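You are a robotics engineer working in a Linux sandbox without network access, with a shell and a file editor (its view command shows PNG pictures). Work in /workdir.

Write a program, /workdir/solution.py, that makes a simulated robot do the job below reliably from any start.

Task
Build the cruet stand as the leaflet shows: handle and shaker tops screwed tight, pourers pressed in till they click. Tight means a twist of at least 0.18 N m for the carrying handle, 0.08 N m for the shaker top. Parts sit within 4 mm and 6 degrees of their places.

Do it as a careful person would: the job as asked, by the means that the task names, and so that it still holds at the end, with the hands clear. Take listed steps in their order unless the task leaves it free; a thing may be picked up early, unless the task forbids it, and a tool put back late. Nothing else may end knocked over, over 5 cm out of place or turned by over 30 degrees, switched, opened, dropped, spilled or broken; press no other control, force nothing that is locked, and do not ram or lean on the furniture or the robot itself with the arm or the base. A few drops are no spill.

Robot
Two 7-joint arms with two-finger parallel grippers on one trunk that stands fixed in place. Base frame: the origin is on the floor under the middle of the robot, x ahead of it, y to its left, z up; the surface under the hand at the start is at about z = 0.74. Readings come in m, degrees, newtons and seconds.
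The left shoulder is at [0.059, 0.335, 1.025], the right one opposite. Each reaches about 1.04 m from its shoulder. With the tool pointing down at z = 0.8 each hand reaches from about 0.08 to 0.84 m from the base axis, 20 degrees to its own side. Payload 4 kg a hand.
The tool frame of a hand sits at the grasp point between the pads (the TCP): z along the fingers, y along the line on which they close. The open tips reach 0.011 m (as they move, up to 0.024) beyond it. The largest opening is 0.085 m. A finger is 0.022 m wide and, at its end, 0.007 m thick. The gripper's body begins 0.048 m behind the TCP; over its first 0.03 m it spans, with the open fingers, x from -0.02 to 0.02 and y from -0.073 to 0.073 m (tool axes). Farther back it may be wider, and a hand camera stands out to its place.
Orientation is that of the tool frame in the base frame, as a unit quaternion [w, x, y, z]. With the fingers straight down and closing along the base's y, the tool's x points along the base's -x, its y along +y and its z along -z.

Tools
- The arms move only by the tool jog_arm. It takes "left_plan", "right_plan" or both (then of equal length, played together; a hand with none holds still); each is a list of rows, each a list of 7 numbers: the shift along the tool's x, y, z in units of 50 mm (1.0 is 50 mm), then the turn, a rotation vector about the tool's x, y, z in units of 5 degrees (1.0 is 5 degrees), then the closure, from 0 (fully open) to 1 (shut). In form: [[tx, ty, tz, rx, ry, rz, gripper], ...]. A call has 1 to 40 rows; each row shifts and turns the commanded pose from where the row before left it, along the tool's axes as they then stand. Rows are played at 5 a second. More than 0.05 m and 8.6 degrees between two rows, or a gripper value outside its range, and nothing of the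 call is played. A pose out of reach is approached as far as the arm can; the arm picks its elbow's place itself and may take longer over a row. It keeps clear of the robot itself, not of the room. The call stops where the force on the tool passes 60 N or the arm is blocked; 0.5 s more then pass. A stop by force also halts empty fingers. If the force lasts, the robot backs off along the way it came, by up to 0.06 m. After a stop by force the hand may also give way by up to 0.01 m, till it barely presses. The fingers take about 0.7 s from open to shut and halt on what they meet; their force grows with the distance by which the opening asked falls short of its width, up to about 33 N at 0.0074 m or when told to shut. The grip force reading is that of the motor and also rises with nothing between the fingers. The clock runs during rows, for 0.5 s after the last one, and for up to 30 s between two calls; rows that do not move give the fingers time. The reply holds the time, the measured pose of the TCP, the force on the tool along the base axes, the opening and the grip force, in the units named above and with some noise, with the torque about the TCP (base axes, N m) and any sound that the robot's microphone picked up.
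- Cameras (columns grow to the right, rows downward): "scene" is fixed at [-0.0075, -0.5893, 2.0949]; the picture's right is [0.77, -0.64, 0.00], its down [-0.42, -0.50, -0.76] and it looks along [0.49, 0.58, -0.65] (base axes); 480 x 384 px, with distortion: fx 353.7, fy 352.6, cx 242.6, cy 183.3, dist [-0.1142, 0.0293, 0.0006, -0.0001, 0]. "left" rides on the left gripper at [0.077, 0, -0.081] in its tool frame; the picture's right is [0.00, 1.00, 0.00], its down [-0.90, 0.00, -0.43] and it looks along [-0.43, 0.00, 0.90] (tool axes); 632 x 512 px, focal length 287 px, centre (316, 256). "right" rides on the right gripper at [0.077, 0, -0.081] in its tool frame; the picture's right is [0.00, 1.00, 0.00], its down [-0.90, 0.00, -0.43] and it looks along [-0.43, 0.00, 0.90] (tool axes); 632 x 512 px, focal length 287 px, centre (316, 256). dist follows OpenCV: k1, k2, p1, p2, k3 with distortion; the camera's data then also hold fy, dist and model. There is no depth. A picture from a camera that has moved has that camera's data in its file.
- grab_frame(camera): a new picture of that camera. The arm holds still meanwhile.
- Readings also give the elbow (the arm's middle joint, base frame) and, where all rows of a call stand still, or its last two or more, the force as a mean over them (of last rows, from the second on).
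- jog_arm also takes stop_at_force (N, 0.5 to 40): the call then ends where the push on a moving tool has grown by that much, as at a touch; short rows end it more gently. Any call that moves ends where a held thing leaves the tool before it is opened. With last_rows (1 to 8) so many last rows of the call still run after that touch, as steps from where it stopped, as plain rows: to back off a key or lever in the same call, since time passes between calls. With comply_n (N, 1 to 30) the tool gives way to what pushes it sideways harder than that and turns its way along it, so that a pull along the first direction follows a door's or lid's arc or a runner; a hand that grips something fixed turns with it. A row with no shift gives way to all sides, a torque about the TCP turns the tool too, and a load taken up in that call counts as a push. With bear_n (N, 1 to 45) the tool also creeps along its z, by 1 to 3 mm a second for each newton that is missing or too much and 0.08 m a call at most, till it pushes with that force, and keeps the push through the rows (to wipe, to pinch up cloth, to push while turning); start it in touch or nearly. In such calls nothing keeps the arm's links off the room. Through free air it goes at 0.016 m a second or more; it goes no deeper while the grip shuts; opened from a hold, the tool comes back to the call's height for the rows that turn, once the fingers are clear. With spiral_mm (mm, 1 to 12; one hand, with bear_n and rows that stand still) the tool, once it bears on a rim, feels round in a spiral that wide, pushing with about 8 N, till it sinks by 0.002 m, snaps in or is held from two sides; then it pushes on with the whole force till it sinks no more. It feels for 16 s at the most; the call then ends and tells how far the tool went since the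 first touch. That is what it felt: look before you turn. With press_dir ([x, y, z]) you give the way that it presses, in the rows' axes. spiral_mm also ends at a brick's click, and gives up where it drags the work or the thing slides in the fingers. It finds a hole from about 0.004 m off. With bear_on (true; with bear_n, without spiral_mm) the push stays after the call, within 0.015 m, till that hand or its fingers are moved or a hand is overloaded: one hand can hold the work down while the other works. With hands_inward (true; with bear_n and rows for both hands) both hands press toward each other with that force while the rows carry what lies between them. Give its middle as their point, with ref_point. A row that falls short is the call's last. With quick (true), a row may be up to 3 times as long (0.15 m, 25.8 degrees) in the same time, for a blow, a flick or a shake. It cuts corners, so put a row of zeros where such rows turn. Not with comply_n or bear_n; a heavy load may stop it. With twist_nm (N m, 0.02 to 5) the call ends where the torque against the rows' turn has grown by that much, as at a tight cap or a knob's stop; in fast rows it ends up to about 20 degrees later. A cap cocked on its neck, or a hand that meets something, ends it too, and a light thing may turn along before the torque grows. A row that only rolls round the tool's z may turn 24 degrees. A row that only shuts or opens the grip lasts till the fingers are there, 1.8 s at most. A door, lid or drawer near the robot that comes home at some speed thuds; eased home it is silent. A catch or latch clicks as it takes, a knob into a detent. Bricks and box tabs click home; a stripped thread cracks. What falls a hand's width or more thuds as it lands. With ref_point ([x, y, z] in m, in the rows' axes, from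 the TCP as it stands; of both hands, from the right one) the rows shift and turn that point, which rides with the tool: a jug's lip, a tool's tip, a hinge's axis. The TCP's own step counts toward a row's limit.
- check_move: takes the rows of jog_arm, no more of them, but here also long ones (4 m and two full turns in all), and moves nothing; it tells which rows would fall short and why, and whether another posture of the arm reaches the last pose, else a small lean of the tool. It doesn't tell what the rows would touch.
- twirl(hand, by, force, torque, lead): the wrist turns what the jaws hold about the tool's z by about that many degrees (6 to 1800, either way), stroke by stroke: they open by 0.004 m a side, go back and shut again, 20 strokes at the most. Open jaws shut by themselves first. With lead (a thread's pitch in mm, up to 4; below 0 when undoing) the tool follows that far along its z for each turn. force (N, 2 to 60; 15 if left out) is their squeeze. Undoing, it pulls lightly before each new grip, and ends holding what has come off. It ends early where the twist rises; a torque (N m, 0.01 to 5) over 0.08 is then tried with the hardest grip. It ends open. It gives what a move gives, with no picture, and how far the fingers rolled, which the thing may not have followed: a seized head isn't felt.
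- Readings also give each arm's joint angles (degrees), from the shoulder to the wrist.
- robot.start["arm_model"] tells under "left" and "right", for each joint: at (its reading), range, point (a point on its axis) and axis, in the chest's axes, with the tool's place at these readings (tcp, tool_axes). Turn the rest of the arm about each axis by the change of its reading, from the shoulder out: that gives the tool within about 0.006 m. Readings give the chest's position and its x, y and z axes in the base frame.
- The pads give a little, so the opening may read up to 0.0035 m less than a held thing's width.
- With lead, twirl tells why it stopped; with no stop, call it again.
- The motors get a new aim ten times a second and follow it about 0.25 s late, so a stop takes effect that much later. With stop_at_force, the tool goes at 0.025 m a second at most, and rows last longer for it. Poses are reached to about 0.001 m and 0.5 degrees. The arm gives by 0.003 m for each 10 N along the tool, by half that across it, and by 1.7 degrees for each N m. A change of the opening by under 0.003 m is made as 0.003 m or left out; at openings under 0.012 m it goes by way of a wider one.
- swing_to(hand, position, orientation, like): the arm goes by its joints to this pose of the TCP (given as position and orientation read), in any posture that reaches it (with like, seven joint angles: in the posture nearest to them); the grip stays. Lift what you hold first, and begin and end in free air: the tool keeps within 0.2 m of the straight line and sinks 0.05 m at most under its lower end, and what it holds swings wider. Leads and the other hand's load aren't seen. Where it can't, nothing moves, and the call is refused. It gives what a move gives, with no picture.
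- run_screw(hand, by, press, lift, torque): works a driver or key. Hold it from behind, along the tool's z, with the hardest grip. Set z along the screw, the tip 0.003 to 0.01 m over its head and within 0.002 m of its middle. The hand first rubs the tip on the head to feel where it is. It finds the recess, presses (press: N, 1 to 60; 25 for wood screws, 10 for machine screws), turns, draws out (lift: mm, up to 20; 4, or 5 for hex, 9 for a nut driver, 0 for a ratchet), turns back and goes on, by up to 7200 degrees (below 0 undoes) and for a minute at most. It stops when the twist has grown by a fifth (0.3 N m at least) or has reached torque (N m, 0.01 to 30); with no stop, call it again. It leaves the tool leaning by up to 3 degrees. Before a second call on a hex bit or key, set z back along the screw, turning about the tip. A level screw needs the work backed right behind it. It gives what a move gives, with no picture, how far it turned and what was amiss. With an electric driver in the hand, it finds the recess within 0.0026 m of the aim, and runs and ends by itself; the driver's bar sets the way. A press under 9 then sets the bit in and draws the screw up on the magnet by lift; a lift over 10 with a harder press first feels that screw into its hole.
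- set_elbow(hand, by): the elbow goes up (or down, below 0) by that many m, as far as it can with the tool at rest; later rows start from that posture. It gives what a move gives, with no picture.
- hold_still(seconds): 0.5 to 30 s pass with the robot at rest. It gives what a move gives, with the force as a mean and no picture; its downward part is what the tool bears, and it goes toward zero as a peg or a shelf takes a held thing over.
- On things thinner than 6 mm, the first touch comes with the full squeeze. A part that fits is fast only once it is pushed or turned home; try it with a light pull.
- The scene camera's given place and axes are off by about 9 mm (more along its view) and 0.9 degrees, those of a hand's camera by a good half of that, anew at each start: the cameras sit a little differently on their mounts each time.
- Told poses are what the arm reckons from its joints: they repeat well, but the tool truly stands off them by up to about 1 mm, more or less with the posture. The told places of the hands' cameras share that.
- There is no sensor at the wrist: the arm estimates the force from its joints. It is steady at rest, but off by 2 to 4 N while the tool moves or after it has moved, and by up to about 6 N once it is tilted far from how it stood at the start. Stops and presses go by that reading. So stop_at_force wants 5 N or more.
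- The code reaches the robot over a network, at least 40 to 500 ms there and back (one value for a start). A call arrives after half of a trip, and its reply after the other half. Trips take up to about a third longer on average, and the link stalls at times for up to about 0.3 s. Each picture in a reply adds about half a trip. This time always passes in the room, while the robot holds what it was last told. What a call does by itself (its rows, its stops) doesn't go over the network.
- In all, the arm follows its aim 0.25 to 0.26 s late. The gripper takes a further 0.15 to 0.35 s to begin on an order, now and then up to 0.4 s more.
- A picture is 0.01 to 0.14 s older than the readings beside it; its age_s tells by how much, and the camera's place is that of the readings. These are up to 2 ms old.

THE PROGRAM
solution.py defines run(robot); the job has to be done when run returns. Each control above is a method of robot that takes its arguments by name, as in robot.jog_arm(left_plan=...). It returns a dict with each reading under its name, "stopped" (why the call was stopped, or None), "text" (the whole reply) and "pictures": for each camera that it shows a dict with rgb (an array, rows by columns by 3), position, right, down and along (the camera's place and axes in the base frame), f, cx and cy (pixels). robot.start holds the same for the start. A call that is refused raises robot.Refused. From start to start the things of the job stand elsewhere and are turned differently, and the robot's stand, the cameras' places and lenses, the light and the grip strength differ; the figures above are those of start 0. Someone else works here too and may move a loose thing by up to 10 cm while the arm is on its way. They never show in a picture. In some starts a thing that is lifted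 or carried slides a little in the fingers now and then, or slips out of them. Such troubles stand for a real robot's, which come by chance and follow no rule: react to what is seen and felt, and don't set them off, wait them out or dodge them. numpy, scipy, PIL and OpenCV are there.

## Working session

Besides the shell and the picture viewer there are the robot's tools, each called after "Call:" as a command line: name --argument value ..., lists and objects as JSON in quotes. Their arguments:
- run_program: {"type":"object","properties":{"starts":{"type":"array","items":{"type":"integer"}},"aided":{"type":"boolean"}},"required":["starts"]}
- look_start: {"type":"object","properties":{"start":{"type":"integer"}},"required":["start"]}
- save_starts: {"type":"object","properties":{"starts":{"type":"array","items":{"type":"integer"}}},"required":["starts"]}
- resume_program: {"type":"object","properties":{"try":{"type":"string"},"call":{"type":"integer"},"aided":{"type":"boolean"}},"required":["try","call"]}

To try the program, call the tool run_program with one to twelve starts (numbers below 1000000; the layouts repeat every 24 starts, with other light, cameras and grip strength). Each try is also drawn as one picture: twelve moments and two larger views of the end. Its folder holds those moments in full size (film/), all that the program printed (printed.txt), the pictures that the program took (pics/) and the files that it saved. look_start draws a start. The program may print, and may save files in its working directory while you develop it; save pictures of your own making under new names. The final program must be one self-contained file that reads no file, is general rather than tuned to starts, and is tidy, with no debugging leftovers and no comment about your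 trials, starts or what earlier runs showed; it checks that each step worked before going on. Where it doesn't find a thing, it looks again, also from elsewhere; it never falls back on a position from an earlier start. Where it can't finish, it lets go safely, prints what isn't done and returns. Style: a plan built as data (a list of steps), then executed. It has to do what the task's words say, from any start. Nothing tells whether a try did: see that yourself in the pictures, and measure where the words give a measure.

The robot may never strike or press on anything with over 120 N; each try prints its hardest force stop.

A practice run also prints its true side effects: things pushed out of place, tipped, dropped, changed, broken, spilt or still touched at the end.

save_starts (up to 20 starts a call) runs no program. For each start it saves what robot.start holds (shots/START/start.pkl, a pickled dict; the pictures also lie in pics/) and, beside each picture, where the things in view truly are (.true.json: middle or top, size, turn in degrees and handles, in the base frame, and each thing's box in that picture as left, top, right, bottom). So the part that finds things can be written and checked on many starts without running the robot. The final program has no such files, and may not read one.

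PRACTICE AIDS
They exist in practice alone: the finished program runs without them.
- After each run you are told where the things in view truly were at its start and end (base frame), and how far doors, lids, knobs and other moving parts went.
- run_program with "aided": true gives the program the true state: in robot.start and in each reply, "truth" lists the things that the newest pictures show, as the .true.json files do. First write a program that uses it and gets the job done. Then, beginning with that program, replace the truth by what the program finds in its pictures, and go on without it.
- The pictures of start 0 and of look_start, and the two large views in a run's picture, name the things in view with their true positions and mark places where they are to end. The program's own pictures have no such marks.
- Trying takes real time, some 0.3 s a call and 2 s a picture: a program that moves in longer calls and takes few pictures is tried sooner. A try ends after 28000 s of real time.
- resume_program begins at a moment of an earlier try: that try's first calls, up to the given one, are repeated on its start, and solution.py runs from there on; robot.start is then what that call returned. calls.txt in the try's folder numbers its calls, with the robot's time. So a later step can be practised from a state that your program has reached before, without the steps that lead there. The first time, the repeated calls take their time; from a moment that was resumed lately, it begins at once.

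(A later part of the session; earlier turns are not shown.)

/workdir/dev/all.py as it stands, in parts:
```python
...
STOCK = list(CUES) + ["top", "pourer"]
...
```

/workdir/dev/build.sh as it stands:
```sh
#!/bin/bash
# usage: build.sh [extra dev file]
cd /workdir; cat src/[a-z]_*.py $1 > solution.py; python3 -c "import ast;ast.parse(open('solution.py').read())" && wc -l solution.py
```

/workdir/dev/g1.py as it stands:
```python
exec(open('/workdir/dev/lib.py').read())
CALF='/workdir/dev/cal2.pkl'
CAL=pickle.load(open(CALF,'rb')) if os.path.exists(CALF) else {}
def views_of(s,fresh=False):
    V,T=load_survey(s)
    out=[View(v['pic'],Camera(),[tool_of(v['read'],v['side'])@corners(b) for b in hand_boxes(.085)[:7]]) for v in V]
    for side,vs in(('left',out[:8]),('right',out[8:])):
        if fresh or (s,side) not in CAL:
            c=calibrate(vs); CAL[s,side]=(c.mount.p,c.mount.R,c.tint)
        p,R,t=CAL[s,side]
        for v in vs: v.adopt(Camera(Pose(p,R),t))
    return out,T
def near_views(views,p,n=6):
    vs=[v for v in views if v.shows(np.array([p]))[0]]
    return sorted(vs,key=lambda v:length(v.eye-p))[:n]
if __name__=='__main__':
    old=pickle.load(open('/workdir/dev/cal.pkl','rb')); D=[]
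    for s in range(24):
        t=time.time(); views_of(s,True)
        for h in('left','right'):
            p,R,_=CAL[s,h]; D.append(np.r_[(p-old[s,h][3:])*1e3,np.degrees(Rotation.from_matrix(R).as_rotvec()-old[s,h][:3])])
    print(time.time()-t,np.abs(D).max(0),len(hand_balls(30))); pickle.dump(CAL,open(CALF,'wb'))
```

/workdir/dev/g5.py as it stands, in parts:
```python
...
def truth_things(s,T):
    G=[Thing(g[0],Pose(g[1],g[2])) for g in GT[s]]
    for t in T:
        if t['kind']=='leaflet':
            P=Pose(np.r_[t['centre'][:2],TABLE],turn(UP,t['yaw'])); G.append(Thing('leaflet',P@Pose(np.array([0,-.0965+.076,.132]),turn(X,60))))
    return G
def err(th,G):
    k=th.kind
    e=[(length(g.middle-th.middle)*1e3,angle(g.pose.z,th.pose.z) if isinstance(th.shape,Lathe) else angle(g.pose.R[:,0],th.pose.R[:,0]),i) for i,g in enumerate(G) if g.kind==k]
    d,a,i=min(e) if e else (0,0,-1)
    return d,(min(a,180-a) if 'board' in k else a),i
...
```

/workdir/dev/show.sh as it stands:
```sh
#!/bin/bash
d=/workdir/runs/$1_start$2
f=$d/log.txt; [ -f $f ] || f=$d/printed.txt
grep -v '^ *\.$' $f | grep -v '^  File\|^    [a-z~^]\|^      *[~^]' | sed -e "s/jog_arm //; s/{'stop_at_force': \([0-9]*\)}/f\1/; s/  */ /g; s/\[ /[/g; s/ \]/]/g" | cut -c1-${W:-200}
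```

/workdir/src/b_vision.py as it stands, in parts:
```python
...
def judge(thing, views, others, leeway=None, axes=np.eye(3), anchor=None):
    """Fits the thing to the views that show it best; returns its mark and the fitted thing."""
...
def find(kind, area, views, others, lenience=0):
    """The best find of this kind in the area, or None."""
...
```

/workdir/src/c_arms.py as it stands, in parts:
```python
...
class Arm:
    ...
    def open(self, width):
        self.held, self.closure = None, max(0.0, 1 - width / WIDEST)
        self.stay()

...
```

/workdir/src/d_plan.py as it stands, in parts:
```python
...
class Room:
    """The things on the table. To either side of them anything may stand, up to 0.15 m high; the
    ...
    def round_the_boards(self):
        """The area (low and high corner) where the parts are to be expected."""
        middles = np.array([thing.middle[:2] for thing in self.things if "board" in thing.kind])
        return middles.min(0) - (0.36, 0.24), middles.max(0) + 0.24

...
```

```bash
cd /workdir && dev/build.sh && cd dev && cat s4.py && cat g7.py | head -60 && cat p1.py | head -60
```

```text
1753 solution.py
from dv import *
views,things=survey_views('026',28); print(len(views),[t.kind for t in things])
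d,D=load('026',28); e=[e for e in D if e['views'][-1]['call']==838][-1]; _,th,_=unpack(d,e)
oth=[t for t in things if t.kind not in('top','pourer','handle','salt shaker')]
m,f=judge(th,views,oth); print('true',m, agreement(th.kind,f.pose.p[None],f.pose.R[None],views,sight(th.kind,f.middle[None],views,oth),1)*100)
for cue in CUES[th.kind]:
    seeds=blobs(cue,WHOLE_TABLE,views,oth,50,0); print('seed rank',np.flatnonzero(length(seeds-th.middle)<.025))
    for c in candidates(th.kind,cue,WHOLE_TABLE,views,oth):
        m,t=judge(c,views,oth); print(cue.tilt,round(m,2),t.middle*1e3)
bv=best_views(th,views,oth); cv2.imwrite('/workdir/v/a.png',np.hstack([draw(v,[f],[(0,0,255)],z=2,half=45) for v in bv]))
exec(open('/workdir/dev/g5.py').read().split("if __name__=='__main__':\n  res")[0])
for s in map(int,sys.argv[1:]):
    t0=time.time(); views,T=views_of(s); G=truth_things(s,T); things=[]; out=[]
    for k in STOCK:
        th=find(k,BACK_OF_TABLE if k=='leaflet' else WHOLE_TABLE,views,things)
        if th is None: out.append(k+' MISSED'); continue
        d,a,i=err(th,G)
        if d>(15 if k=='leaflet' else 4) or a>6: out.append(f'{k} OFF {d:.0f}mm {a:.0f}deg')
        if th.lies:
            fl=[judge(v,views,things) for v in shake_up(Thing(k,th.pose.turned(np.pi*UP,th.middle)),views,things)]
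            m=judge(th,views,things)[0]
            flm=[f[0] for f in fl if f[1].pose.z@th.pose.z<0]
            if k!='handle' or flm: out.append(f"({k} lies {m:.2f}{' flip %.2f'%max(flm) if flm else ''})")
        things.append(th)
    print(s,f'{time.time()-t0:.0f}s',*out,flush=True)
exec(open('/workdir/dev/lib.py').read())
W=pickle.load(open('/workdir/dev/worlds.pkl','rb'))
class FakeRobot:
    start=pickle.load(open('/workdir/shots/0/start.pkl','rb'))
def world(s):
    room=Room(); room.things=[Thing(k,Pose(p.copy(),R.copy())) for k,p,R in W[s][0]]
    for t in room.things:
        if t.kind=='red board' and t.pose.R[0,0]<0: t.pose=t.pose.spun(180)
        if isinstance(t.shape,Lathe): t.pose=Pose(t.pose.p,frame(t.pose.z,UP if abs(t.pose.z[2])<.9 else X))
    ys=np.concatenate([(t.pose@t.shape.around)[:,1] for t in room.things]); room.sides=(ys.min()-.06,ys.max()+.06)
    return room
SE={'rail':('rail','stand',(0,0,44),24,0,12),'handle':('handle','rail',(0,26,8),16,5,30),'oil':('oil cruet','rail',(-48,26,-28),36,0,30),'vin':('vinegar cruet','rail',(48,26,-28),36,0,30),
'p1':('pourer','oil',(0,0,100),12,4,30),'p2':('pourer','vin',(0,0,100),12,4,30),'salt':('salt shaker','rail',(-52,-33,-28),36,0,30),'pepper':('pepper shaker','rail',(52,-33,-28),36,0,30),
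't1':('top','salt',(0,0,60),6,3,30),'t2':('top','pepper',(0,0,60),6,3,30),'pot':('pot','rail',(0,-35,-28),36,0,30)}
def desc(w,t):
    a=w.start@w.grip.hold; b=w.end@w.grip.hold
    return f"{w.arm.side[0]}{w.grip.width*1e3:.0f}{'n' if w.grip.opening-w.grip.width<.007 else ''}a{w.grip.lean}{'' if abs(angle(a.z,-UP)-w.grip.lean)<3 else 'l%.0f'%angle(a.z,-UP)}c{w.cost-(0 if w.goal.seat or t.kind=='stand' else 3 if w.end.z[2]>.9 else 5.5):.0f}{'S' if w.goal.seat else 'U' if w.end.z[2]>.9 else 'L'}"
if __name__=='__main__':
  print({k:len(grips(k)) for k in GRIPS})
  for s in map(int,sys.argv[1:]):
    t0=time.time(); room=world(s); arms=[Arm(FakeRobot,x) for x in('left','right')]; placed={}; out=[]
    st=[t for t in room.things if t.kind=='stand'][0]; placed['stand']=st
    def resting_on(thing):
        return [t for t in room.without(thing) if isinstance(t.shape,Lathe) and min(thing.distance(t.pose@t.shape.around-h*UP).min() for h in(.008,.016,.024))<-.002]
    def aside(thing):
        for b in resting_on(thing):
            w=plan_transfer(room,arms,b,table_goals(room,arms,b)); out.append('aside '+b.kind+(desc(w,b) if w else 'FAIL'))
            if w: b.pose=w.end
    aside(st); w=plan_transfer(room,arms,st,table_goals(room,arms,st)); out.append('stand'+(desc(w,st) if w else 'FAIL'))
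    st.pose=w.end if w else Pose(np.array([.42,0,TABLE]),turn(UP,180))
    for name,(kind,host,off,entry,loose,lean) in SE.items():
        t=[t for t in room.things if t.kind==kind and t not in placed.values()][0]; txt=name[:3]
        seat=Pose(placed[host].pose@(np.array(off)*MM),placed[host].pose.R if kind=='rail' else np.eye(3)); aside(t)
        for k in range(4):
            g=[Goal([seat.shifted(loose*MM*UP)],[0],(entry-loose)*MM,lean,name)]+(table_goals(room,arms,t) if kind!='rail' else [])
            w=plan_transfer(room,arms,t,g)
            if not w: txt+=' FAIL'; break
            txt+=' '+desc(w,t); t.pose=w.end
            if w.goal.seat: break
        else: txt+=' LOOP'
        t.pose=seat; placed[name]=t; out.append(txt)
    print(s,f'{time.time()-t0:.0f}s','|'.join(out),flush=True)
```

```bash
cd /workdir/dev && cat > g7.py <<'EOF'
exec(open('/workdir/dev/g5.py').read().split("if __name__=='__main__':\n  res")[0])
for s in map(int,sys.argv[1:]):
    t0=time.time(); views,T=views_of(s); G=truth_things(s,T); room=Room(); things=room.things; out=[]
    for k in STOCK:
        th=find(k,AREAS.get(k) or room.round_the_boards(),views,things)
        if th is None: out.append(k+' MISSED'); continue
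        d,a,i=err(th,G)
        if d>(15 if k=='leaflet' else 4) or a>6: out.append(f'{k} OFF {d:.0f}mm {a:.0f}deg')
        if th.lies: out.append(f"({k} lies {judge(th,views,things)[0]:.2f})")
        things.append(th)
    print(s,f'{time.time()-t0:.0f}s',*out,flush=True)
EOF
(timeout 550 python3 g7.py 0 1 2 3 4 5 6 7 8 9 10 11 > /tmp/ga.txt 2>&1 &) ; timeout 550 python3 g7.py 12 13 14 15 16 17 18 19 20 21 22 23 > /tmp/gb.txt 2>&1; sleep 15; cat /tmp/ga.txt /tmp/gb.txt
```

```text
0 37s (handle lies 1.25)
1 35s (oil cruet lies 1.36) (salt shaker lies 1.65) (handle lies 1.32) (pourer lies 1.17)
2 37s (pepper shaker lies 1.17) (handle lies 1.16)
3 35s (oil cruet lies 1.39) (salt shaker lies 1.64) (handle lies 1.30)
4 37s (oil cruet lies 1.34) (pepper shaker lies 1.07) (pourer lies 1.17) (pourer lies 1.05)
5 38s (vinegar cruet lies 1.51) (handle lies 1.26) (pourer lies 1.14) (pourer lies 1.06)
6 36s (oil cruet lies 1.19) (salt shaker lies 1.54) (handle lies 1.22) (pourer lies 1.02)
7 33s (vinegar cruet lies 1.15) (salt shaker lies 1.65)
8 33s salt shaker OFF 4mm 167deg (salt shaker lies 1.11) (handle lies 1.03) pourer OFF 4mm 10deg (pourer lies 1.11)
9 30s (salt shaker lies 1.65) (handle lies 1.24) (pourer lies 1.19)
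10 36s (oil cruet lies 1.34) (pepper shaker lies 1.18) (handle lies 1.30)
11 34s (oil cruet lies 1.44) (vinegar cruet lies 1.33) (handle lies 1.17) (pourer lies 1.10)
12 38s (oil cruet lies 1.50) (handle lies 1.32) (pourer lies 1.15)
13 37s (handle lies 1.20) (pourer lies 1.20) (pourer lies 1.10)
14 38s (vinegar cruet lies 1.41) (handle lies 1.20) (pourer lies 1.10)
15 37s (oil cruet lies 1.38) (handle lies 1.30) (pourer lies 1.16)
16 39s (handle lies 1.25) (pourer lies 1.10)
17 36s (salt shaker lies 1.58) (handle lies 1.19) (pourer lies 1.03)
18 34s (oil cruet lies 1.40) (handle lies 1.35)
19 31s (salt shaker lies 1.63) (handle lies 1.30)
20 31s (salt shaker lies 1.56) (handle lies 1.32) (pourer lies 1.05)
21 35s (handle lies 1.21) (pourer lies 1.11)
22 35s (oil cruet lies 1.44) (vinegar cruet lies 1.24) (handle lies 1.22)
23 37s (oil cruet lies 1.35) (pourer lies 1.08)
```

```bash
cd /workdir && dev/build.sh dev/log.py
```

```text
1837 solution.py
```

Call:
run_program --starts '[32,24,27,30,49,53]' --aided true

```text
start 32: the program ran to its end; ended at 1974 s after 1008 calls; force stops 0; side effects: none; picture: runs/028_start32/film.png
truly, at the start (base frame, m): cruet stand middle [0.644, -0.015, 0.774], turned -5.0 degrees; holed rail middle [0.561, 0.232, 0.774], turned -88.0 degrees; green oil cruet middle [0.678, -0.295, 0.806], turned -90.0 degrees; brown vinegar cruet middle [0.678, -0.205, 0.806], turned -90.0 degrees; white salt shaker middle [0.71, -0.399, 0.756], turned 0.0 degrees; black pepper shaker middle [0.529, -0.213, 0.783], turned -53.0 degrees; blue toothpick pot middle [0.605, -0.2, 0.783], turned -56.0 degrees; carrying handle middle [0.662, 0.11, 0.753], turned 85.0 degrees; pourer middle [0.682, 0.084, 0.75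], turned -36.0 degrees; pourer middle [0.671, 0.237, 0.772], turned -88.0 degrees; shaker top middle [0.541, -0.154, 0.758], turned -1.0 degrees; shaker top middle [0.546, -0.288, 0.758], turned 128.0 degrees; red drying board middle [0.616, 0.235, 0.756], turned -88.0 degrees; white cruet board middle [0.6, -0.25, 0.745], turned -90.0 degrees
truly, at the end (base frame, m): cruet stand middle [0.421, 0.002, 0.774], turned 178.0 degrees; holed rail middle [0.42, 0.001, 0.788], turned 178.0 degrees; green oil cruet middle [0.467, -0.026, 0.812], turned -165.0 degrees; brown vinegar cruet middle [0.372, -0.024, 0.812], turned -91.0 degrees; white salt shaker middle [0.473, 0.033, 0.789], turned 85.0 degrees; black pepper shaker middle [0.368, 0.038, 0.789], turned 116.0 degrees; blue toothpick pot middle [0.421, 0.037, 0.789], turned 94.0 degrees; carrying handle middle [0.42, -0.025, 0.855], turned 104.0 degrees; pourer middle [0.467, -0.026, 0.882], turned -149.0 degrees; shaker top middle [0.473, 0.033, 0.823], turned 66.0 degrees; shaker top middle [0.368, 0.038, 0.823], turned -138.0 degrees; blue saucer middle [0.52, -0.6, 0.758], turned -90.0 degrees; white serving board middle [0.615, -0.6, 0.745], turned -90.0 degrees; glass holder middle [0.64, -0.597, 0.775], turned -90.0 degrees; red napkin middle [0.368, -0.777, 0.768], its own corners [[0.347, -0.747, 0.741], [0.366, -0.901, 0.741], [0.464, -0.713, 0.767], [0.382, -0.628, 0.749]], 21% lying open; white cruet board middle [0.6, -0.25, 0.745], turned -90.0 degrees
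salt shaker: the right arm finds no clear way
The cruet stand is built.

start 24: the program ran to its end; ended at 1411 s after 818 calls; force stops 0; side effects: none; picture: runs/028_start24/film.png
truly, at the start (base frame, m): cruet stand middle [0.636, 0.026, 0.774], turned 74.0 degrees; holed rail middle [0.643, 0.249, 0.774], turned -68.0 degrees; green oil cruet middle [0.781, -0.24, 0.806], turned -88.0 degrees; brown vinegar cruet middle [0.778, -0.15, 0.806], turned -88.0 degrees; white salt shaker middle [0.691, -0.278, 0.783], turned -126.0 degrees; black pepper shaker middle [0.691, -0.144, 0.783], turned 117.0 degrees; blue toothpick pot middle [0.701, -0.198, 0.783], turned -88.0 degrees; carrying handle middle [0.744, 0.239, 0.772], turned -144.0 degrees; pourer middle [0.723, 0.346, 0.772], turned -68.0 degrees; pourer middle [0.745, 0.29, 0.772], turned -68.0 degrees; shaker top middle [0.629, -0.186, 0.758], turned -118.0 degrees; shaker top middle [0.605, -0.125, 0.758], turned 74.0 degrees; white cruet board middle [0.701, -0.198, 0.745], turned -88.0 degrees; red drying board middle [0.694, 0.27, 0.756], turned -68.0 degrees; blue saucer middle [0.62, -0.55, 0.758], turned -90.0 degrees
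truly, at the end (base frame, m): cruet stand middle [0.421, 0.0, 0.774], turned 179.0 degrees; holed rail middle [0.421, -0.001, 0.788], turned 179.0 degrees; green oil cruet middle [0.467, -0.028, 0.812], turned 63.0 degrees; brown vinegar cruet middle [0.372, -0.025, 0.812], turned -163.0 degrees; white salt shaker middle [0.474, 0.033, 0.789], turned -102.0 degrees; blue toothpick pot middle [0.422, 0.035, 0.789], turned 122.0 degrees; carrying handle middle [0.421, -0.026, 0.855], turned -64.0 degrees; pourer middle [0.467, -0.028, 0.882], turned -143.0 degrees; pourer middle [0.372, -0.025, 0.882], turned -130.0 degrees; shaker top middle [0.37, 0.034, 0.823], turned 10.0 degrees; shaker top middle [0.474, 0.033, 0.823], turned -172.0 degrees; blue saucer middle [0.62, -0.55, 0.758], turned -90.0 degrees; red napkin middle [0.468, -0.727, 0.768], its own corners [[0.447, -0.697, 0.741], [0.466, -0.851, 0.741], [0.564, -0.663, 0.767], [0.482, -0.578, 0.749]], 21% lying open
The cruet stand is built.

start 27: the program ran to its end; ended at 1651 s after 924 calls; force stops 0; side effects: none; picture: runs/028_start27/film.png
truly, at the start (base frame, m): cruet stand middle [0.638, 0.072, 0.774], turned 13.0 degrees; holed rail middle [0.594, 0.28, 0.774], turned -91.0 degrees; green oil cruet middle [0.474, -0.223, 0.762], turned -88.0 degrees; brown vinegar cruet middle [0.773, -0.118, 0.806], turned 174.0 degrees; white salt shaker middle [0.672, -0.342, 0.756], turned 7.0 degrees; black pepper shaker middle [0.584, -0.105, 0.783], turned 85.0 degrees; blue toothpick pot middle [0.724, -0.227, 0.783], turned -44.0 degrees; carrying handle middle [0.712, 0.24, 0.771], turned 130.0 degrees; pourer middle [0.705, 0.34, 0.772], turned -90.0 degrees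; pourer middle [0.705, 0.28, 0.772], turned -90.0 degrees; shaker top middle [0.61, -0.176, 0.758], turned 60.0 degrees; shaker top middle [0.67, -0.105, 0.758], turned -26.0 degrees; white cruet board middle [0.666, -0.189, 0.745], turned -87.0 degrees; red drying board middle [0.65, 0.28, 0.756], turned -90.0 degrees; blue saucer middle [0.57, -0.55, 0.758], turned -90.0 degrees; glass holder middle [0.69, -0.547, 0.775], turned -90.0 degrees
truly, at the end (base frame, m): cruet stand middle [0.418, 0.0, 0.774], turned 180.0 degrees; holed rail middle [0.418, 0.0, 0.788], turned 180.0 degrees; green oil cruet middle [0.466, -0.027, 0.812], turned 171.0 degrees; brown vinegar cruet middle [0.371, -0.027, 0.812], turned 145.0 degrees; white salt shaker middle [0.471, 0.034, 0.789], turned -156.0 degrees; black pepper shaker middle [0.367, 0.033, 0.789], turned -95.0 degrees; blue toothpick pot middle [0.417, 0.034, 0.789], turned 168.0 degrees; carrying handle middle [0.418, -0.026, 0.855], turned 55.0 degrees; pourer middle [0.371, -0.027, 0.882], turned -92.0 degrees; pourer middle [0.466, -0.027, 0.882], turned -95.0 degrees; shaker top middle [0.471, 0.034, 0.823], turned 157.0 degrees; shaker top middle [0.367, 0.033, 0.823], turned 72.0 degrees; blue saucer middle [0.57, -0.55, 0.758], turned -90.0 degrees; red napkin middle [0.418, -0.727, 0.768], its own corners [[0.397, -0.697, 0.741], [0.416, -0.851, 0.741], [0.514, -0.663, 0.767], [0.432, -0.578, 0.749]], 21% lying open; white serving board middle [0.665, -0.55, 0.745], turned -90.0 degrees
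The cruet stand is built.

start 30: the program ran to its end; ended at 1538 s after 925 calls; force stops 0; side effects: none; picture: runs/028_start30/film.png
truly, at the start (base frame, m): cruet stand middle [0.631, -0.071, 0.774], turned 73.0 degrees; holed rail middle [0.645, 0.18, 0.774], turned -90.0 degrees; green oil cruet middle [0.678, -0.473, 0.762], turned 1.0 degrees; brown vinegar cruet middle [0.793, -0.207, 0.806], turned 176.0 degrees; white salt shaker middle [0.598, -0.17, 0.765], turned -3.0 degrees; black pepper shaker middle [0.696, -0.256, 0.783], turned 164.0 degrees; blue toothpick pot middle [0.685, -0.353, 0.783], turned 142.0 degrees; carrying handle middle [0.754, 0.081, 0.764], turned -8.0 degrees; pourer middle [0.646, 0.065, 0.75], turned -120.0 degrees; pourer middle [0.755, 0.18, 0.772], turned -90.0 degrees; shaker top middle [0.753, -0.315, 0.758], turned 89.0 degrees; shaker top middle [0.625, -0.285, 0.758], turned -20.0 degrees; white cruet board middle [0.7, -0.3, 0.745], turned -90.0 degrees; blue saucer middle [0.62, -0.65, 0.758], turned -90.0 degrees; red drying board middle [0.7, 0.18, 0.756], turned -90.0 degrees; glass holder middle [0.74, -0.647, 0.775], turned -90.0 degrees
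truly, at the end (base frame, m): cruet stand middle [0.42, 0.0, 0.774], turned 180.0 degrees; holed rail middle [0.421, 0.0, 0.788], turned -180.0 degrees; green oil cruet middle [0.47, -0.026, 0.812], turned -143.0 degrees; brown vinegar cruet middle [0.373, -0.027, 0.812], turned 173.0 degrees; white salt shaker middle [0.472, 0.034, 0.789], turned 151.0 degrees; black pepper shaker middle [0.368, 0.033, 0.789], turned -35.0 degrees; blue toothpick pot middle [0.42, 0.036, 0.789], turned -22.0 degrees; carrying handle middle [0.42, -0.026, 0.855], turned -83.0 degrees; pourer middle [0.373, -0.027, 0.882], turned -101.0 degrees; pourer middle [0.47, -0.026, 0.882], turned -92.0 degrees; shaker top middle [0.368, 0.033, 0.823], turned -164.0 degrees; shaker top middle [0.472, 0.034, 0.823], turned 36.0 degrees; blue saucer middle [0.62, -0.65, 0.758], turned -90.0 degrees
The cruet stand is built.

start 49: the program ran to its end; ended at 2055 s after 1271 calls; force stops 0; side effects: none; picture: runs/028_start49/film.png
truly, at the start (base frame, m): cruet stand middle [0.599, -0.122, 0.774], turned -8.0 degrees; holed rail middle [0.545, 0.13, 0.774], turned -90.0 degrees; green oil cruet middle [0.68, -0.53, 0.763], turned 176.0 degrees; brown vinegar cruet middle [0.703, -0.264, 0.806], turned 105.0 degrees; white salt shaker middle [0.422, -0.287, 0.756], turned 89.0 degrees; black pepper shaker middle [0.533, -0.377, 0.783], turned 68.0 degrees; blue toothpick pot middle [0.602, -0.411, 0.783], turned -108.0 degrees; carrying handle middle [0.677, 0.085, 0.772], turned 127.0 degrees; pourer middle [0.655, 0.19, 0.772], turned -90.0 degrees; pourer middle [0.548, 0.021, 0.75], turned 109.0 degrees; shaker top middle [0.587, -0.294, 0.758],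 turned 88.0 degrees; shaker top middle [0.658, -0.392, 0.758], turned -128.0 degrees; white cruet board middle [0.6, -0.35, 0.745], turned -90.0 degrees; red drying board middle [0.6, 0.13, 0.756], turned -90.0 degrees; blue saucer middle [0.52, -0.7, 0.758], turned -90.0 degrees; glass holder middle [0.64, -0.697, 0.775], turned -90.0 degrees
truly, at the end (base frame, m): cruet stand middle [0.379, -0.05, 0.774], turned 179.0 degrees; holed rail middle [0.378, -0.05, 0.788], turned 178.0 degrees; green oil cruet middle [0.425, -0.078, 0.812], turned 48.0 degrees; brown vinegar cruet middle [0.329, -0.075, 0.812], turned 150.0 degrees; white salt shaker middle [0.433, -0.019, 0.789], turned 105.0 degrees; black pepper shaker middle [0.328, -0.016, 0.789], turned 158.0 degrees; blue toothpick pot middle [0.602, -0.411, 0.783], turned -108.0 degrees; carrying handle middle [0.379, -0.076, 0.855], turned -107.0 degrees; pourer middle [0.425, -0.078, 0.882], turned -152.0 degrees; pourer middle [0.329, -0.075, 0.882], turned 49.0 degrees; shaker top middle [0.434, -0.028, 0.831], turned 119.0 degrees; shaker top middle [0.658, -0.392, 0.758], turned -128.0 degrees; white cruet board middle [0.6, -0.35, 0.745], turned -90.0 degrees; blue saucer middle [0.52, -0.7, 0.758], turned -90.0 degrees
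stand: the fingers did not close on it
salt top: it slipped out of the fingers
salt top: it is not screwed tight
salt top: it is not screwed tight
salt top: the top is never where it was seen
salt top: the top is never where it was seen
salt top: the top is never where it was seen
Not done: screw top (salt top), set in (pepper top), screw top (pepper top), set in (toothpick pot)

start 53: the program ran to its end; ended at 818 s after 368 calls; force stops 0; side effects: none; picture: runs/028_start53/film.png
truly, at the start (base frame, m): cruet stand middle [0.634, -0.054, 0.774], turned -86.0 degrees; holed rail middle [0.595, 0.18, 0.774], turned -90.0 degrees; green oil cruet middle [0.749, -0.336, 0.806], turned -66.0 degrees; brown vinegar cruet middle [0.673, -0.13, 0.779], turned 9.0 degrees; white salt shaker middle [0.65, -0.365, 0.783], turned -90.0 degrees; black pepper shaker middle [0.566, -0.317, 0.783], turned -116.0 degrees; blue toothpick pot middle [0.681, -0.291, 0.783], turned -156.0 degrees; carrying handle middle [0.725, 0.129, 0.772], turned 134.0 degrees; pourer middle [0.64, 0.069, 0.75], turned -65.0 degrees; pourer middle [0.701, 0.071, 0.75], turned 82.0 degrees; shaker top middle [0.575, -0.26, 0.758], turned -90.0 degrees; shaker top middle [0.567, -0.205, 0.758], turned -136.0 degrees; red drying board middle [0.65, 0.18, 0.756], turned -90.0 degrees; white cruet board middle [0.65, -0.3, 0.745], turned -90.0 degrees; cruet stand leaflet middle [0.903, -0.022, 0.873], turned -91.0 degrees
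truly, at the end (base frame, m): cruet stand middle [0.424, 0.0, 0.774], turned 175.0 degrees; holed rail middle [0.424, 0.0, 0.788], turned 175.0 degrees; green oil cruet middle [0.749, -0.336, 0.806], turned -66.0 degrees; brown vinegar cruet middle [0.751, -0.143, 0.763], turned 153.0 degrees; white salt shaker middle [0.65, -0.365, 0.783], turned -90.0 degrees; black pepper shaker middle [0.566, -0.317, 0.783], turned -116.0 degrees; blue toothpick pot middle [0.681, -0.291, 0.783], turned -156.0 degrees; carrying handle middle [0.422, -0.026, 0.855], turned -81.0 degrees; shaker top middle [0.575, -0.26, 0.758], turned -90.0 degrees; shaker top middle [0.567, -0.205, 0.758], turned -136.0 degrees; blue saucer middle [0.57, -0.65, 0.758], turned -90.0 degrees
stand: it slipped out of the fingers
oil cruet: the right arm falls short: None
oil cruet: the right arm falls short: None
oil cruet: the right arm falls short: None
oil cruet: the right arm falls short: None
oil cruet: the right arm falls short: None
Not done: set in (oil cruet), set in (vinegar cruet), set in (oil pourer), press pourer (oil pourer), set in (vinegar pourer), press pourer (vinegar pourer), set in (salt shaker), set in (pepper shaker), set in (salt top), screw top (salt top), set in (pepper top), screw top (pepper top), set in (toothpick pot)
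```

```bash
cd /workdir && W=190 dev/show.sh 028 53 | tail -80
```

```text
 310 #143 found [751.9 -140.8 762.2] [0.5 0.9 -0.]
 324 #149 confirm stand [147, 149] True [1.04, 1.04] moved [0.3 -0.2 -0.] err [-1. 1. -0.3] tilt 0/0 dyaw 1.1
 324 #149 way stand right w25/35 a0 lean 0 cost 0.9 -> U [420. 0. 740.]
 344 #161 in hand stand 161 [0.67, 1.23] moved [-3.3 0.1 -1.9] 2 err [-0.6 -0.3 -2.4] tilt 1/0 dyaw 0.2
 344 #161 aim [422.4 -26. 791.1]
 349 #165 r f6 [423.5 -26.2 788.7] F [0.8 -0.6 -5.] Tz -0.01 w 26.0 TOUCH 
 350 #166 r f6 [423. -26.3 788.9] F [0. -0.9 -4.9] Tz -0.09 w 26.0 TOUCH 
 397 #184 confirm stand [175, 180, 184] True [1.28, 1.28] moved [-0.8 1.3 -0.1] err [-2.2 1.1 -0.1] tilt 0/0 dyaw 0.6
 397 #184 STEP set_in rail cpu 63
 412 #191 confirm rail [189, 191] True [1.8, 1.8] moved [0.6 -0.2 0.4] err [-0.8 1.1 -0.6] tilt 0/0 dyaw 0.1
 412 #191 way rail left w48/68 a0 lean 0 cost 1.3 -> rail [419.8 1.1 783.9]
 428 #203 confirm stand [201, 203] True [1.13, 1.04] moved [-0.7 0.8 -0.] err [-2.9 1.9 -0.1] tilt 0/0 dyaw 0.2
 428 #203 in hand rail 203 [1.34, 1.37] moved [-0.6 -0. -0.] 0 err [-0.6 -0. -0.3] tilt 0/0 dyaw -0.2
 428 #203 aim [419.6 -24. 807.]
 434 #207 l f6 [420.1 -23.3 830.7] F [-2. -0.4 0.4] Tz -0.11 w 46.8 TOUCH 
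 435 #208 l f6 [420. -23.6 830.7] F [-2.4 0.1 1.3] Tz -0.06 w 46.8 TOUCH 
 442 #212 l f6 [421.9 -24.9 806.5] F [-1.6 -0.6 1.7] Tz 0.0 w 46.8 TOUCH 
 444 #213 l f6 [421.8 -24.9 806.5] F [-1.9 -0.4 1.9] Tz 0.0 w 46.8 TOUCH 
 448 #218 sits rail [216, 218] True [1.74, 1.74] err [-2.9 0.9 -0.1] tilt 0/0 dyaw 0.2
 448 #218 STEP set_in handle cpu 63
 459 #226 confirm handle [224, 226] True [0.64, 1.11, 0.6, 1.05] moved [-6.3 -6.1 0.6] err [-2.3 -1.4 -0.4] tilt 89/88
 476 #234 confirm handle [232, 234] True [1.43, 1.45, 1.41, 1.43] moved [2.9 2.9 0.4] err [-0.6 0.3 -0.3] tilt 89/88
 476 #234 way handle left w10/20 a90 lean 1 cost 7.0 -> L [420. 303.5 755.]
 495 #247 in hand handle 247 [0.86, 0.89] moved [-0. 0.1 0.] 0 err [0.2 1. -0.2] tilt 90/89
 495 #247 aim [420. 225.4 774.5]
 500 #250 l f6 [420.3 225.2 773.8] F [-1.9 -0.9 1.5] Tz -0.05 w 10.0 TOUCH 
 501 #251 l f6 [420.5 225.2 773.4] F [-1.1 -0.9 -0.2] Tz -0.05 w 10.0 TOUCH 
 510 #258 confirm handle [256, 258] True [1.2, 1.2, 1.21, 1.21] moved [-0.8 -0. -0.9] err [-1.2 0.7 0.1] tilt 89/88
 510 #258 way handle left w10/20 a60 lean 30 cost 5.0 -> U [420. 320. 740.]
 531 #270 in hand handle 270 [0.86, 1.26] moved [-0.1 -3.7 3.1] 0 err [-0.1 -4.1 3.4] tilt 0/0
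 531 #270 aim [420. 307.3 806.8]
 536 #274 l f6 [419.6 307.1 810.2] F [0.5 -2.9 0.5] Tz 0.05 w 10.0 TOUCH 
 537 #275 l f6 [419.6 307. 810.2] F [0.6 -2.9 0.9] Tz 0.08 w 10.0 TOUCH 
 551 #283 confirm handle [281, 283] True [1.22, 1.31] moved [-0.6 5.3 0.] err [-1.3 0.8 0.5] tilt 0/0
 551 #283 way handle left w30/40 a0 lean 0 cost 0.5 -> handle [419.2 -24.1 796.9]
 570 #297 confirm rail [295, 297] True [1.64, 1.64] moved [1.5 -0.5 -0.1] err [-1.4 0.4 -0.2] tilt 0/0 dyaw 0.2
 570 #297 in hand handle 297 [0.96, 0.99] moved [-0.3 -0.1 -0.3] 0 err [-0.9 1.2 -0.3] tilt 0/0
 570 #297 aim [420.8 -24. 923.8]
 576 #301 l f6 [420.4 -23.7 934.6] F [-2.3 0. 0.7] Tz 0.0 w 30.0 TOUCH 
 578 #302 l f6 [420.4 -23.9 934.6] F [-1.8 -0.2 0.6] Tz -0.05 w 30.0 TOUCH 
 583 #306 l f6 [421.8 -24.3 923.8] F [-1. -0.9 0.5] Tz -0.05 w 30.0 TOUCH 
 585 #307 l f6 [421.9 -24.1 923.8] F [-2. -1.4 0.3] Tz -0.06 w 30.0 TOUCH 
 589 #312 sits handle [310, 312] True [1.36, 1.36] err [-1.3 1.4 0.3] tilt 0/0
 589 #312 STEP screw_handle handle cpu 70
 597 #317 confirm handle [315, 317] True [1.39, 1.39] moved [0.5 -0.2 0.] err [-0.8 1.2 0.3] tilt 0/0
 597 #317 way handle left w30/40 a0 lean 0 cost 0.2 -> None None
 667 #323 twirl l {'by': 900, 'force': 30, 'torque': 0.26, 'lead': 1.25} [421.8 -25.4 920.5] F [-1. -1.2 0.] Tz -0.14 w 44.4 {'fingers rolled': 800.0, 'strokes': 5}
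 735 #324 twirl l {'by': 900, 'force': 30, 'torque': 0.26, 'lead': 1.25} [422.3 -25.4 917.8] F [-0.6 -1.7 0.5] Tz -0.1 w 44.4 the twist at the wrist rose to the torque asked for {'fingers ro
 742 #328 l f5 [421. -24.8 942.7] F [-1.6 0.2 1.1] Tz -0.05 w 0.0 TOUCH 
 744 #329 l f5 [420.9 -24.9 942.7] F [-1.5 0. 1.5] Tz -0.06 w 0.0 TOUCH 
 745 #330 height handle -0.3
 776 #343 confirm rail [335, 339, 343] True [1.66, 1.66] moved [2.3 0. -0.4] err [-1.1 1.5 -0.7] tilt 0/0 dyaw 0.3
 776 #343 STEP set_in oil cruet cpu 71
 792 #349 REFUSED swing_to it found no way there; nothing moved
 794 #350 REFUSED swing_to it found no way there; nothing moved
 796 #351 REFUSED swing_to it found no way there; nothing moved
 796 #352 r {} [712.7 -392.6 1045.4] F [-0.2 -0.7 1.] Tz -0.12 w 35.6 {' reach, approached as far as the arm can': 'row 1 (row 1: joint 4 at its end (1 is at the shoulder); short by 0.016 m 
 796 #352 JOINTS [-6. 61. 4. 5. -4. 114. 12.] [-5. 63. 0. 0. -0. 117. 11.] [712.7 -392.6 1045.4] [0. 5.8]
 796 #352 TROUBLE the right arm falls short: None
 796 #352 STEP set_in oil cruet cpu 72
 796 #352 REFUSED swing_to it found no way there; nothing moved
 798 #353 r {} [712.8 -392.5 1045.4] F [-0.1 -0.7 0.9] Tz -0.11 w 35.6 {' reach, approached as far as the arm can': 'row 1 (row 1: joint 4 at its end (1 is at the shoulder); short by 0.036 m
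 798 #353 JOINTS [-6. 61. 4. 5. -4. 114. 12.] [-5. 63. 0. 0. -0. 117. 11.] [712.8 -392.5 1045.4] [0. 5.8]
 798 #353 TROUBLE the right arm falls short: None
 798 #353 STEP set_in oil cruet cpu 73
 798 #353 REFUSED swing_to it found no way there; nothing moved
 800 #354 r {} [712.8 -392.5 1045.4] F [-0.1 -0.7 0.8] Tz -0.1 w 35.6 {' reach, approached as far as the arm can': 'row 1 (row 1: joint 4 at its end (1 is at the shoulder); short by 0.036 m 
 800 #354 JOINTS [-6. 61. 4. 5. -4. 114. 12.] [-5. 63. 0. 0. -0. 117. 11.] [712.8 -392.5 1045.4] [0. 5.8]
 800 #354 TROUBLE the right arm falls short: None
 800 #354 STEP set_in oil cruet cpu 74
 800 #354 REFUSED swing_to it found no way there; nothing moved
 802 #355 r {} [712.8 -392.5 1045.4] F [-0.2 -0.7 0.8] Tz -0.11 w 35.6 {' reach, approached as far as the arm can': 'row 1 (row 1: joint 4 at its end (1 is at the shoulder); short by 0.036 m
 802 #355 JOINTS [-6. 61. 4. 5. -4. 114. 12.] [-5. 63. 0. 0. -0. 117. 11.] [712.8 -392.5 1045.4] [0. 5.8]
 802 #355 TROUBLE the right arm falls short: None
 802 #355 STEP set_in oil cruet cpu 75
 802 #355 REFUSED swing_to it found no way there; nothing moved
 804 #356 r {} [712.8 -392.5 1045.4] F [-0.3 -0.7 0.9] Tz -0.11 w 35.6 {' reach, approached as far as the arm can': 'row 1 (row 1: joint 4 at its end (1 is at the shoulder); short by 0.036 m
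 804 #356 JOINTS [-6. 61. 4. 5. -4. 114. 12.] [-5. 63. 0. 0. -0. 117. 11.] [712.8 -392.5 1045.4] [0. 5.8]
 804 #356 TROUBLE the right arm falls short: None
 818 #361 END cpu 76
```

```bash
cd /workdir && W=190 dev/show.sh 028 49 | awk '/STEP set_in salt top/{f=1} f' | grep -v "bear_n" | head -90
```

```text
1312 #703 STEP set_in salt top cpu 81
1314 #704 r {} [370.7 9.8 950.3] F [1.6 0.4 -0.5] Tz -0.06 w 42.9 {'head pan, tilt': [-11.5, 51.3]}
1318 #706 r {} [636.2 -280.3 877.1] F [0.2 -2.6 1.3] Tz -0.13 w 42.9 {'head pan, tilt': [-11.5, 51.3]}
1319 #707 r {} [635.6 -280.2 876.8] F [0.6 -1.1 1.3] Tz -0.08 w 40.0 {'head pan, tilt': [-11.5, 51.3]}
1321 #709 r {} [587.7 -294. 835.6] F [0. -0.4 -0.1] Tz 0.11 w 40.0 {'head pan, tilt': [-11.5, 51.3]}
1321 #710 confirm top [708, 710] True [1.25, 1.25] moved [-0.2 0.1 0.] err [0.4 0.4 -0.2] tilt 0/0
1321 #710 way top right w30/40 a0 lean 0 cost 1.6 -> salt top [431.4 -18.5 819.1]
1322 #711 r {} [587.7 -293.7 835.5] F [0.4 0. 1.4] Tz 0.12 w 40.0 {'head pan, tilt': [-11.5, 51.3]}
1323 #712 r {} [587.8 -293.7 836.6] F [0.7 -0.7 1.2] Tz 0.01 w 40.0 {'head pan, tilt': [-11.5, 51.3]}
1326 #713 r f8 [587.4 -293.4 774.9] F [0. -0.8 1.2] Tz 0.0 w 40.0 {'head pan, tilt': [-11.5, 51.3]}
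1327 #714 r {} [587.2 -293.6 776.4] F [-0.9 -1.4 -0.3] Tz 0.13 w 40.0 {'head pan, tilt': [-11.5, 51.3]}
1328 #715 r {} [587.4 -293.6 776.6] F [-0.9 -1.3 -0.4] Tz 0.12 w 40.0 {'head pan, tilt': [-11.5, 51.3]}
1329 #716 r {} [587.3 -294.1 776.6] F [1.1 -0.6 0.2] Tz -0.08 w 29.9 {'head pan, tilt': [-11.5, 51.3]}
1330 #717 r {} [587.7 -292.9 800.7] F [0.6 -1.7 0.] Tz 0.16 w 29.9 {'head pan, tilt': [-11.5, 51.3]}
1332 #718 r {} [588.1 -294.3 923.7] F [0.4 -0.2 -1.3] Tz 0.08 w 29.9 {'head pan, tilt': [-11.5, 51.3]}
1334 #719 JOINTS [27. 35. -1. 80. 0. 64. 66.] [28. 35. 0. 80. -0. 64. 66.] [524.2 -83.5 924.3] [0.1 4.2]
1334 #719 TROUBLE it slipped out of the fingers
1336 #720 r {} [526.5 -87.9 984.3] F [-0.4 -0.5 -0.4] Tz -0.05 w 0.0 {'head pan, tilt': [-11.5, 51.3]}
1336 #720 STEP set_in salt top cpu 82
1336 #720 SEARCH top [524.1 -83.4 906.1]
1348 #723 r {} [467. -181.1 929.5] F [-1.7 -1.3 1.5] Tz -0.02 w 0.0 {'head pan, tilt': [-11.5, 51.3]}
1364 #733 r {} [425.8 -27.2 984.5] F [-0.1 0.1 1.4] Tz -0.06 w 0.0 {'head pan, tilt': [-11.5, 51.3]}
1370 #736 r {} [546.6 -83.3 965.] F [1.9 -0.6 1.1] Tz 0.0 w 0.0 {'head pan, tilt': [-11.5, 51.3]}
1370 #737 found [486.7 -118.9 748.6] [-0. 0. 1.]
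1385 #740 r {} [490.4 -168.8 866.6] F [0.5 -0.8 1.] Tz 0.1 w 0.0 {'head pan, tilt': [-11.5, 51.3]}
1386 #741 r {} [490.5 -168.8 866.8] F [-0.3 0.1 0.5] Tz 0.13 w 40.0 {'head pan, tilt': [-11.5, 51.3]}
1388 #743 r {} [486.6 -119.3 825.7] F [1.1 0. 0.7] Tz -0.05 w 40.0 {'head pan, tilt': [-11.5, 51.3]}
1388 #744 confirm top [742, 744] True [1.18, 1.16] moved [-1.6 -1.2 0.] err [-2. 0.9 -0.4] tilt 0/180
1388 #744 way top right w30/40 a0 lean 0 cost 2.0 -> salt top [431.4 -18.5 819.1]
1389 #745 r {} [484.9 -120.4 827.7] F [0.2 -0.2 2.5] Tz -0.01 w 40.0 {'head pan, tilt': [-11.5, 51.3]}
1390 #746 r {} [484.8 -119.2 826.8] F [1.1 -0.3 2.9] Tz 0.07 w 40.0 {'head pan, tilt': [-11.5, 51.3]}
1390 #747 r {} [484.7 -120.2 826.7] F [-0.7 0.7 0.9] Tz 0.11 w 40.0 {'head pan, tilt': [-11.5, 51.3]}
1393 #748 r f8 [485.1 -120.4 766.4] F [1.4 -1.3 1.1] Tz 0.1 w 40.0 {'head pan, tilt': [-11.5, 51.3]}
1394 #749 r {} [485. -120.7 767.7] F [1.7 -2.1 0.4] Tz 0.04 w 40.0 {'head pan, tilt': [-11.5, 51.3]}
1395 #750 r {} [484.9 -119.6 766.5] F [0.2 -1. 1.2] Tz 0.0 w 40.0 {'head pan, tilt': [-11.5, 51.3]}
1396 #751 r {} [484.9 -119.5 766.7] F [0.1 -1. 1.4] Tz 0.0 w 29.9 {'head pan, tilt': [-11.5, 51.3]}
1398 #752 r {} [485.7 -120.2 792.3] F [2.6 -0.5 -0.5] Tz -0.16 w 29.9 {'head pan, tilt': [-11.5, 51.3]}
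1399 #753 r {} [484.8 -119.9 923.3] F [0.5 0.3 -1.8] Tz -0.08 w 29.9 {'head pan, tilt': [-11.5, 51.3]}
1403 #756 r {} [431.7 -19.3 883.] F [0.9 -1.7 0.5] Tz 0.04 w 29.9 {'head pan, tilt': [-11.5, 51.3]}
1403 #757 confirm salt shaker [755, 757] True [1.73, 1.73] moved [0.5 0.1 -0.] err [-0.1 0.6 -0.4] tilt 0/0
1403 #757 in hand top 757 [1.21, 1.24] moved [-0.2 -0.1 0.2] 0 err [-1.5 -0.5 -0.1] tilt 0/180
1403 #757 aim [432.1 -18.2 845.7]
1405 #758 r {} [432.1 -17.2 856.4] F [0.9 2. 2.] Tz 0.02 w 29.9 {'head pan, tilt': [-11.5, 51.3]}
1406 #759 r {} [431.7 -18. 856.7] F [-0.1 0.7 0.4] Tz 0.08 w 29.9 {'head pan, tilt': [-11.5, 51.3]}
1406 #760 r {} [432.5 -19.1 855.9] F [-0.4 1.4 -0.9] Tz 0.11 w 29.9 {'head pan, tilt': [-11.5, 51.3]}
1408 #761 r f6 [431.9 -18.6 849.] F [-1.1 0. 3.] Tz -0.03 w 29.9 TOUCH {'head pan, tilt': [-11.5, 51.3]}
1410 #762 r f6 [432.1 -18.5 849.1] F [0.8 -0.1 2.5] Tz 0.13 w 29.9 TOUCH {'head pan, tilt': [-11.5, 51.3]}
1411 #763 r {} [432. -18.7 853.2] F [-0.1 -1.4 0.8] Tz 0.07 w 29.9 {'head pan, tilt': [-11.5, 51.3]}
1412 #764 r {} [433.9 -17.7 852.5] F [1. 0.5 0.4] Tz 0.04 w 29.9 {'head pan, tilt': [-11.5, 51.3]}
1412 #765 r {} [433.5 -18.1 853.7] F [-0.6 0.3 0.6] Tz 0.06 w 29.9 {'head pan, tilt': [-11.5, 51.3]}
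1414 #766 r f6 [433.7 -18.2 849.] F [-0.2 -1.2 0.9] Tz 0.04 w 29.9 TOUCH {'head pan, tilt': [-11.5, 51.3]}
1415 #767 r f6 [433.8 -18.2 849.] F [0.2 -0.1 1.4] Tz 0.07 w 29.9 TOUCH {'head pan, tilt': [-11.5, 51.3]}
1416 #768 r {} [433.6 -18.6 852.6] F [0.7 0.8 0.4] Tz -0.08 w 29.9 {'head pan, tilt': [-11.5, 51.3]}
1417 #769 r {} [432.5 -16.8 853.] F [0.4 -0.5 0.2] Tz -0.11 w 29.9 {'head pan, tilt': [-11.5, 51.3]}
1418 #770 r {} [433.8 -17. 852.8] F [0.3 0.2 1.2] Tz -0.05 w 29.9 {'head pan, tilt': [-11.5, 51.3]}
1420 #771 r f6 [432.9 -15.9 849.1] F [0.5 -2.5 1.8] Tz -0.03 w 29.9 TOUCH {'head pan, tilt': [-11.5, 51.3]}
1421 #772 r f6 [432.7 -16.2 849.1] F [-1.4 -0.3 2.] Tz 0.05 w 29.9 TOUCH {'head pan, tilt': [-11.5, 51.3]}
1422 #773 r {} [433. -15.9 853.3] F [0.4 -2.7 1.9] Tz 0.02 w 29.9 {'head pan, tilt': [-11.5, 51.3]}
1423 #774 r {} [431.4 -17.3 852.5] F [0.6 -1.3 0.6] Tz 0.02 w 29.9 {'head pan, tilt': [-11.5, 51.3]}
1424 #775 r {} [431.7 -17. 853.7] F [0.4 0.2 -0.4] Tz -0.11 w 29.9 {'head pan, tilt': [-11.5, 51.3]}
1426 #776 r f6 [430.8 -16.9 849.] F [0.4 -0.3 1.2] Tz -0.03 w 29.9 TOUCH {'head pan, tilt': [-11.5, 51.3]}
1427 #777 r f6 [430.8 -16.6 849.] F [0.1 -0.6 0.2] Tz 0.02 w 29.9 TOUCH {'head pan, tilt': [-11.5, 51.3]}
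1428 #778 r {} [430.8 -16.5 852.7] F [0.5 0.4 0.] Tz 0.04 w 29.9 {'head pan, tilt': [-11.5, 51.3]}
1429 #779 r {} [430.2 -18.8 853.2] F [0.2 -1.2 0.2] Tz -0.01 w 29.9 {'head pan, tilt': [-11.5, 51.3]}
1430 #780 r {} [430.7 -17.5 852.6] F [-0.1 -0.4 -1.1] Tz 0.0 w 29.9 {'head pan, tilt': [-11.5, 51.3]}
1431 #781 r f6 [430.6 -17.7 849.2] F [1. -0.3 1.2] Tz 0.01 w 29.9 TOUCH {'head pan, tilt': [-11.5, 51.3]}
1433 #782 r f6 [430.6 -17.8 849.2] F [0.7 -1. 1.2] Tz -0.1 w 29.9 TOUCH {'head pan, tilt': [-11.5, 51.3]}
1434 #783 r {} [430.6 -17.6 853.3] F [-0.7 -1.1 0.6] Tz 0.05 w 29.9 {'head pan, tilt': [-11.5, 51.3]}
1434 #784 r {} [431.1 -20.1 853.2] F [0. -0.8 -0.2] Tz -0.06 w 29.9 {'head pan, tilt': [-11.5, 51.3]}
1435 #785 r {} [431.2 -20.1 853.4] F [0.1 0.3 0.1] Tz -0.05 w 29.9 {'head pan, tilt': [-11.5, 51.3]}
1437 #786 r f6 [431.7 -19.4 849.2] F [-0.9 -0.8 3.2] Tz 0.07 w 29.9 TOUCH {'head pan, tilt': [-11.5, 51.3]}
1438 #787 r f6 [431.3 -19.2 849.3] F [-0.2 -0.5 2.6] Tz 0.02 w 29.9 TOUCH {'head pan, tilt': [-11.5, 51.3]}
1439 #788 r {} [431.4 -19.3 853.1] F [-0.2 0.5 2.3] Tz -0.12 w 29.9 {'head pan, tilt': [-11.5, 51.3]}
1440 #789 r {} [432.4 -20.6 852.5] F [0. -1.3 0.4] Tz -0.04 w 29.9 {'head pan, tilt': [-11.5, 51.3]}
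1441 #790 r {} [434.2 -19.1 853.6] F [0.6 -1.3 0.3] Tz -0.07 w 29.9 {'head pan, tilt': [-11.5, 51.3]}
1443 #791 r f6 [432.9 -19. 849.] F [1.4 -0.5 1.2] Tz 0.03 w 29.9 TOUCH {'head pan, tilt': [-11.5, 51.3]}
1444 #792 r f6 [433. -19.1 849.1] F [0.7 0.1 1.9] Tz 0.04 w 29.9 TOUCH {'head pan, tilt': [-11.5, 51.3]}
1445 #793 r {} [433. -19.1 852.6] F [0.5 0.2 3.2] Tz -0.03 w 29.9 {'head pan, tilt': [-11.5, 51.3]}
1446 #794 r {} [433. -18.9 856.6] F [-0.2 -0.2 -0.3] Tz 0.07 w 29.9 {'head pan, tilt': [-11.5, 51.3]}
1447 #795 r {} [432.5 -19.8 922.7] F [-0.1 0.4 -0.9] Tz -0.08 w 29.9 {'head pan, tilt': [-11.5, 51.3]}
1450 #798 r {} [430.9 -19.1 883.6] F [0.7 -0.5 1.7] Tz -0.11 w 29.9 {'head pan, tilt': [-11.5, 51.3]}
1450 #799 confirm salt shaker [797, 799] True [1.75, 1.75] moved [0.4 0.3 -0.] err [0.3 0.9 -0.4] tilt 0/0
1450 #799 in hand top 799 [1.26, 1.29] moved [0. -0. -0.] 0 err [-1.2 -1.3 0.5] tilt 0/180
1450 #799 aim [432.4 -17.9 845.7]
1452 #800 r {} [432.4 -17.8 856.2] F [0.2 -1.3 0.6] Tz -0.17 w 29.9 {'head pan, tilt': [-11.5, 51.3]}
1452 #801 r {} [432.4 -17.8 856.] F [-0.5 -0.4 1.7] Tz -0.23 w 29.9 {'head pan, tilt': [-11.5, 51.3]}
1453 #802 r {} [432.5 -17.8 856.2] F [-0.5 -0.3 1.7] Tz -0.22 w 29.9 {'head pan, tilt': [-11.5, 51.3]}
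1455 #803 r f6 [432.1 -17.8 849.] F [1.1 -1.5 1.7] Tz -0.01 w 29.9 TOUCH {'head pan, tilt': [-11.5, 51.3]}
1457 #804 r f6 [432.2 -17.6 849.] F [0.6 -1. 0.7] Tz 0.06 w 29.9 TOUCH {'head pan, tilt': [-11.5, 51.3]}
1458 #805 r {} [432.4 -17.6 852.7] F [-1.1 0.1 0.4] Tz -0.15 w 29.9 {'head pan, tilt': [-11.5, 51.3]}
```

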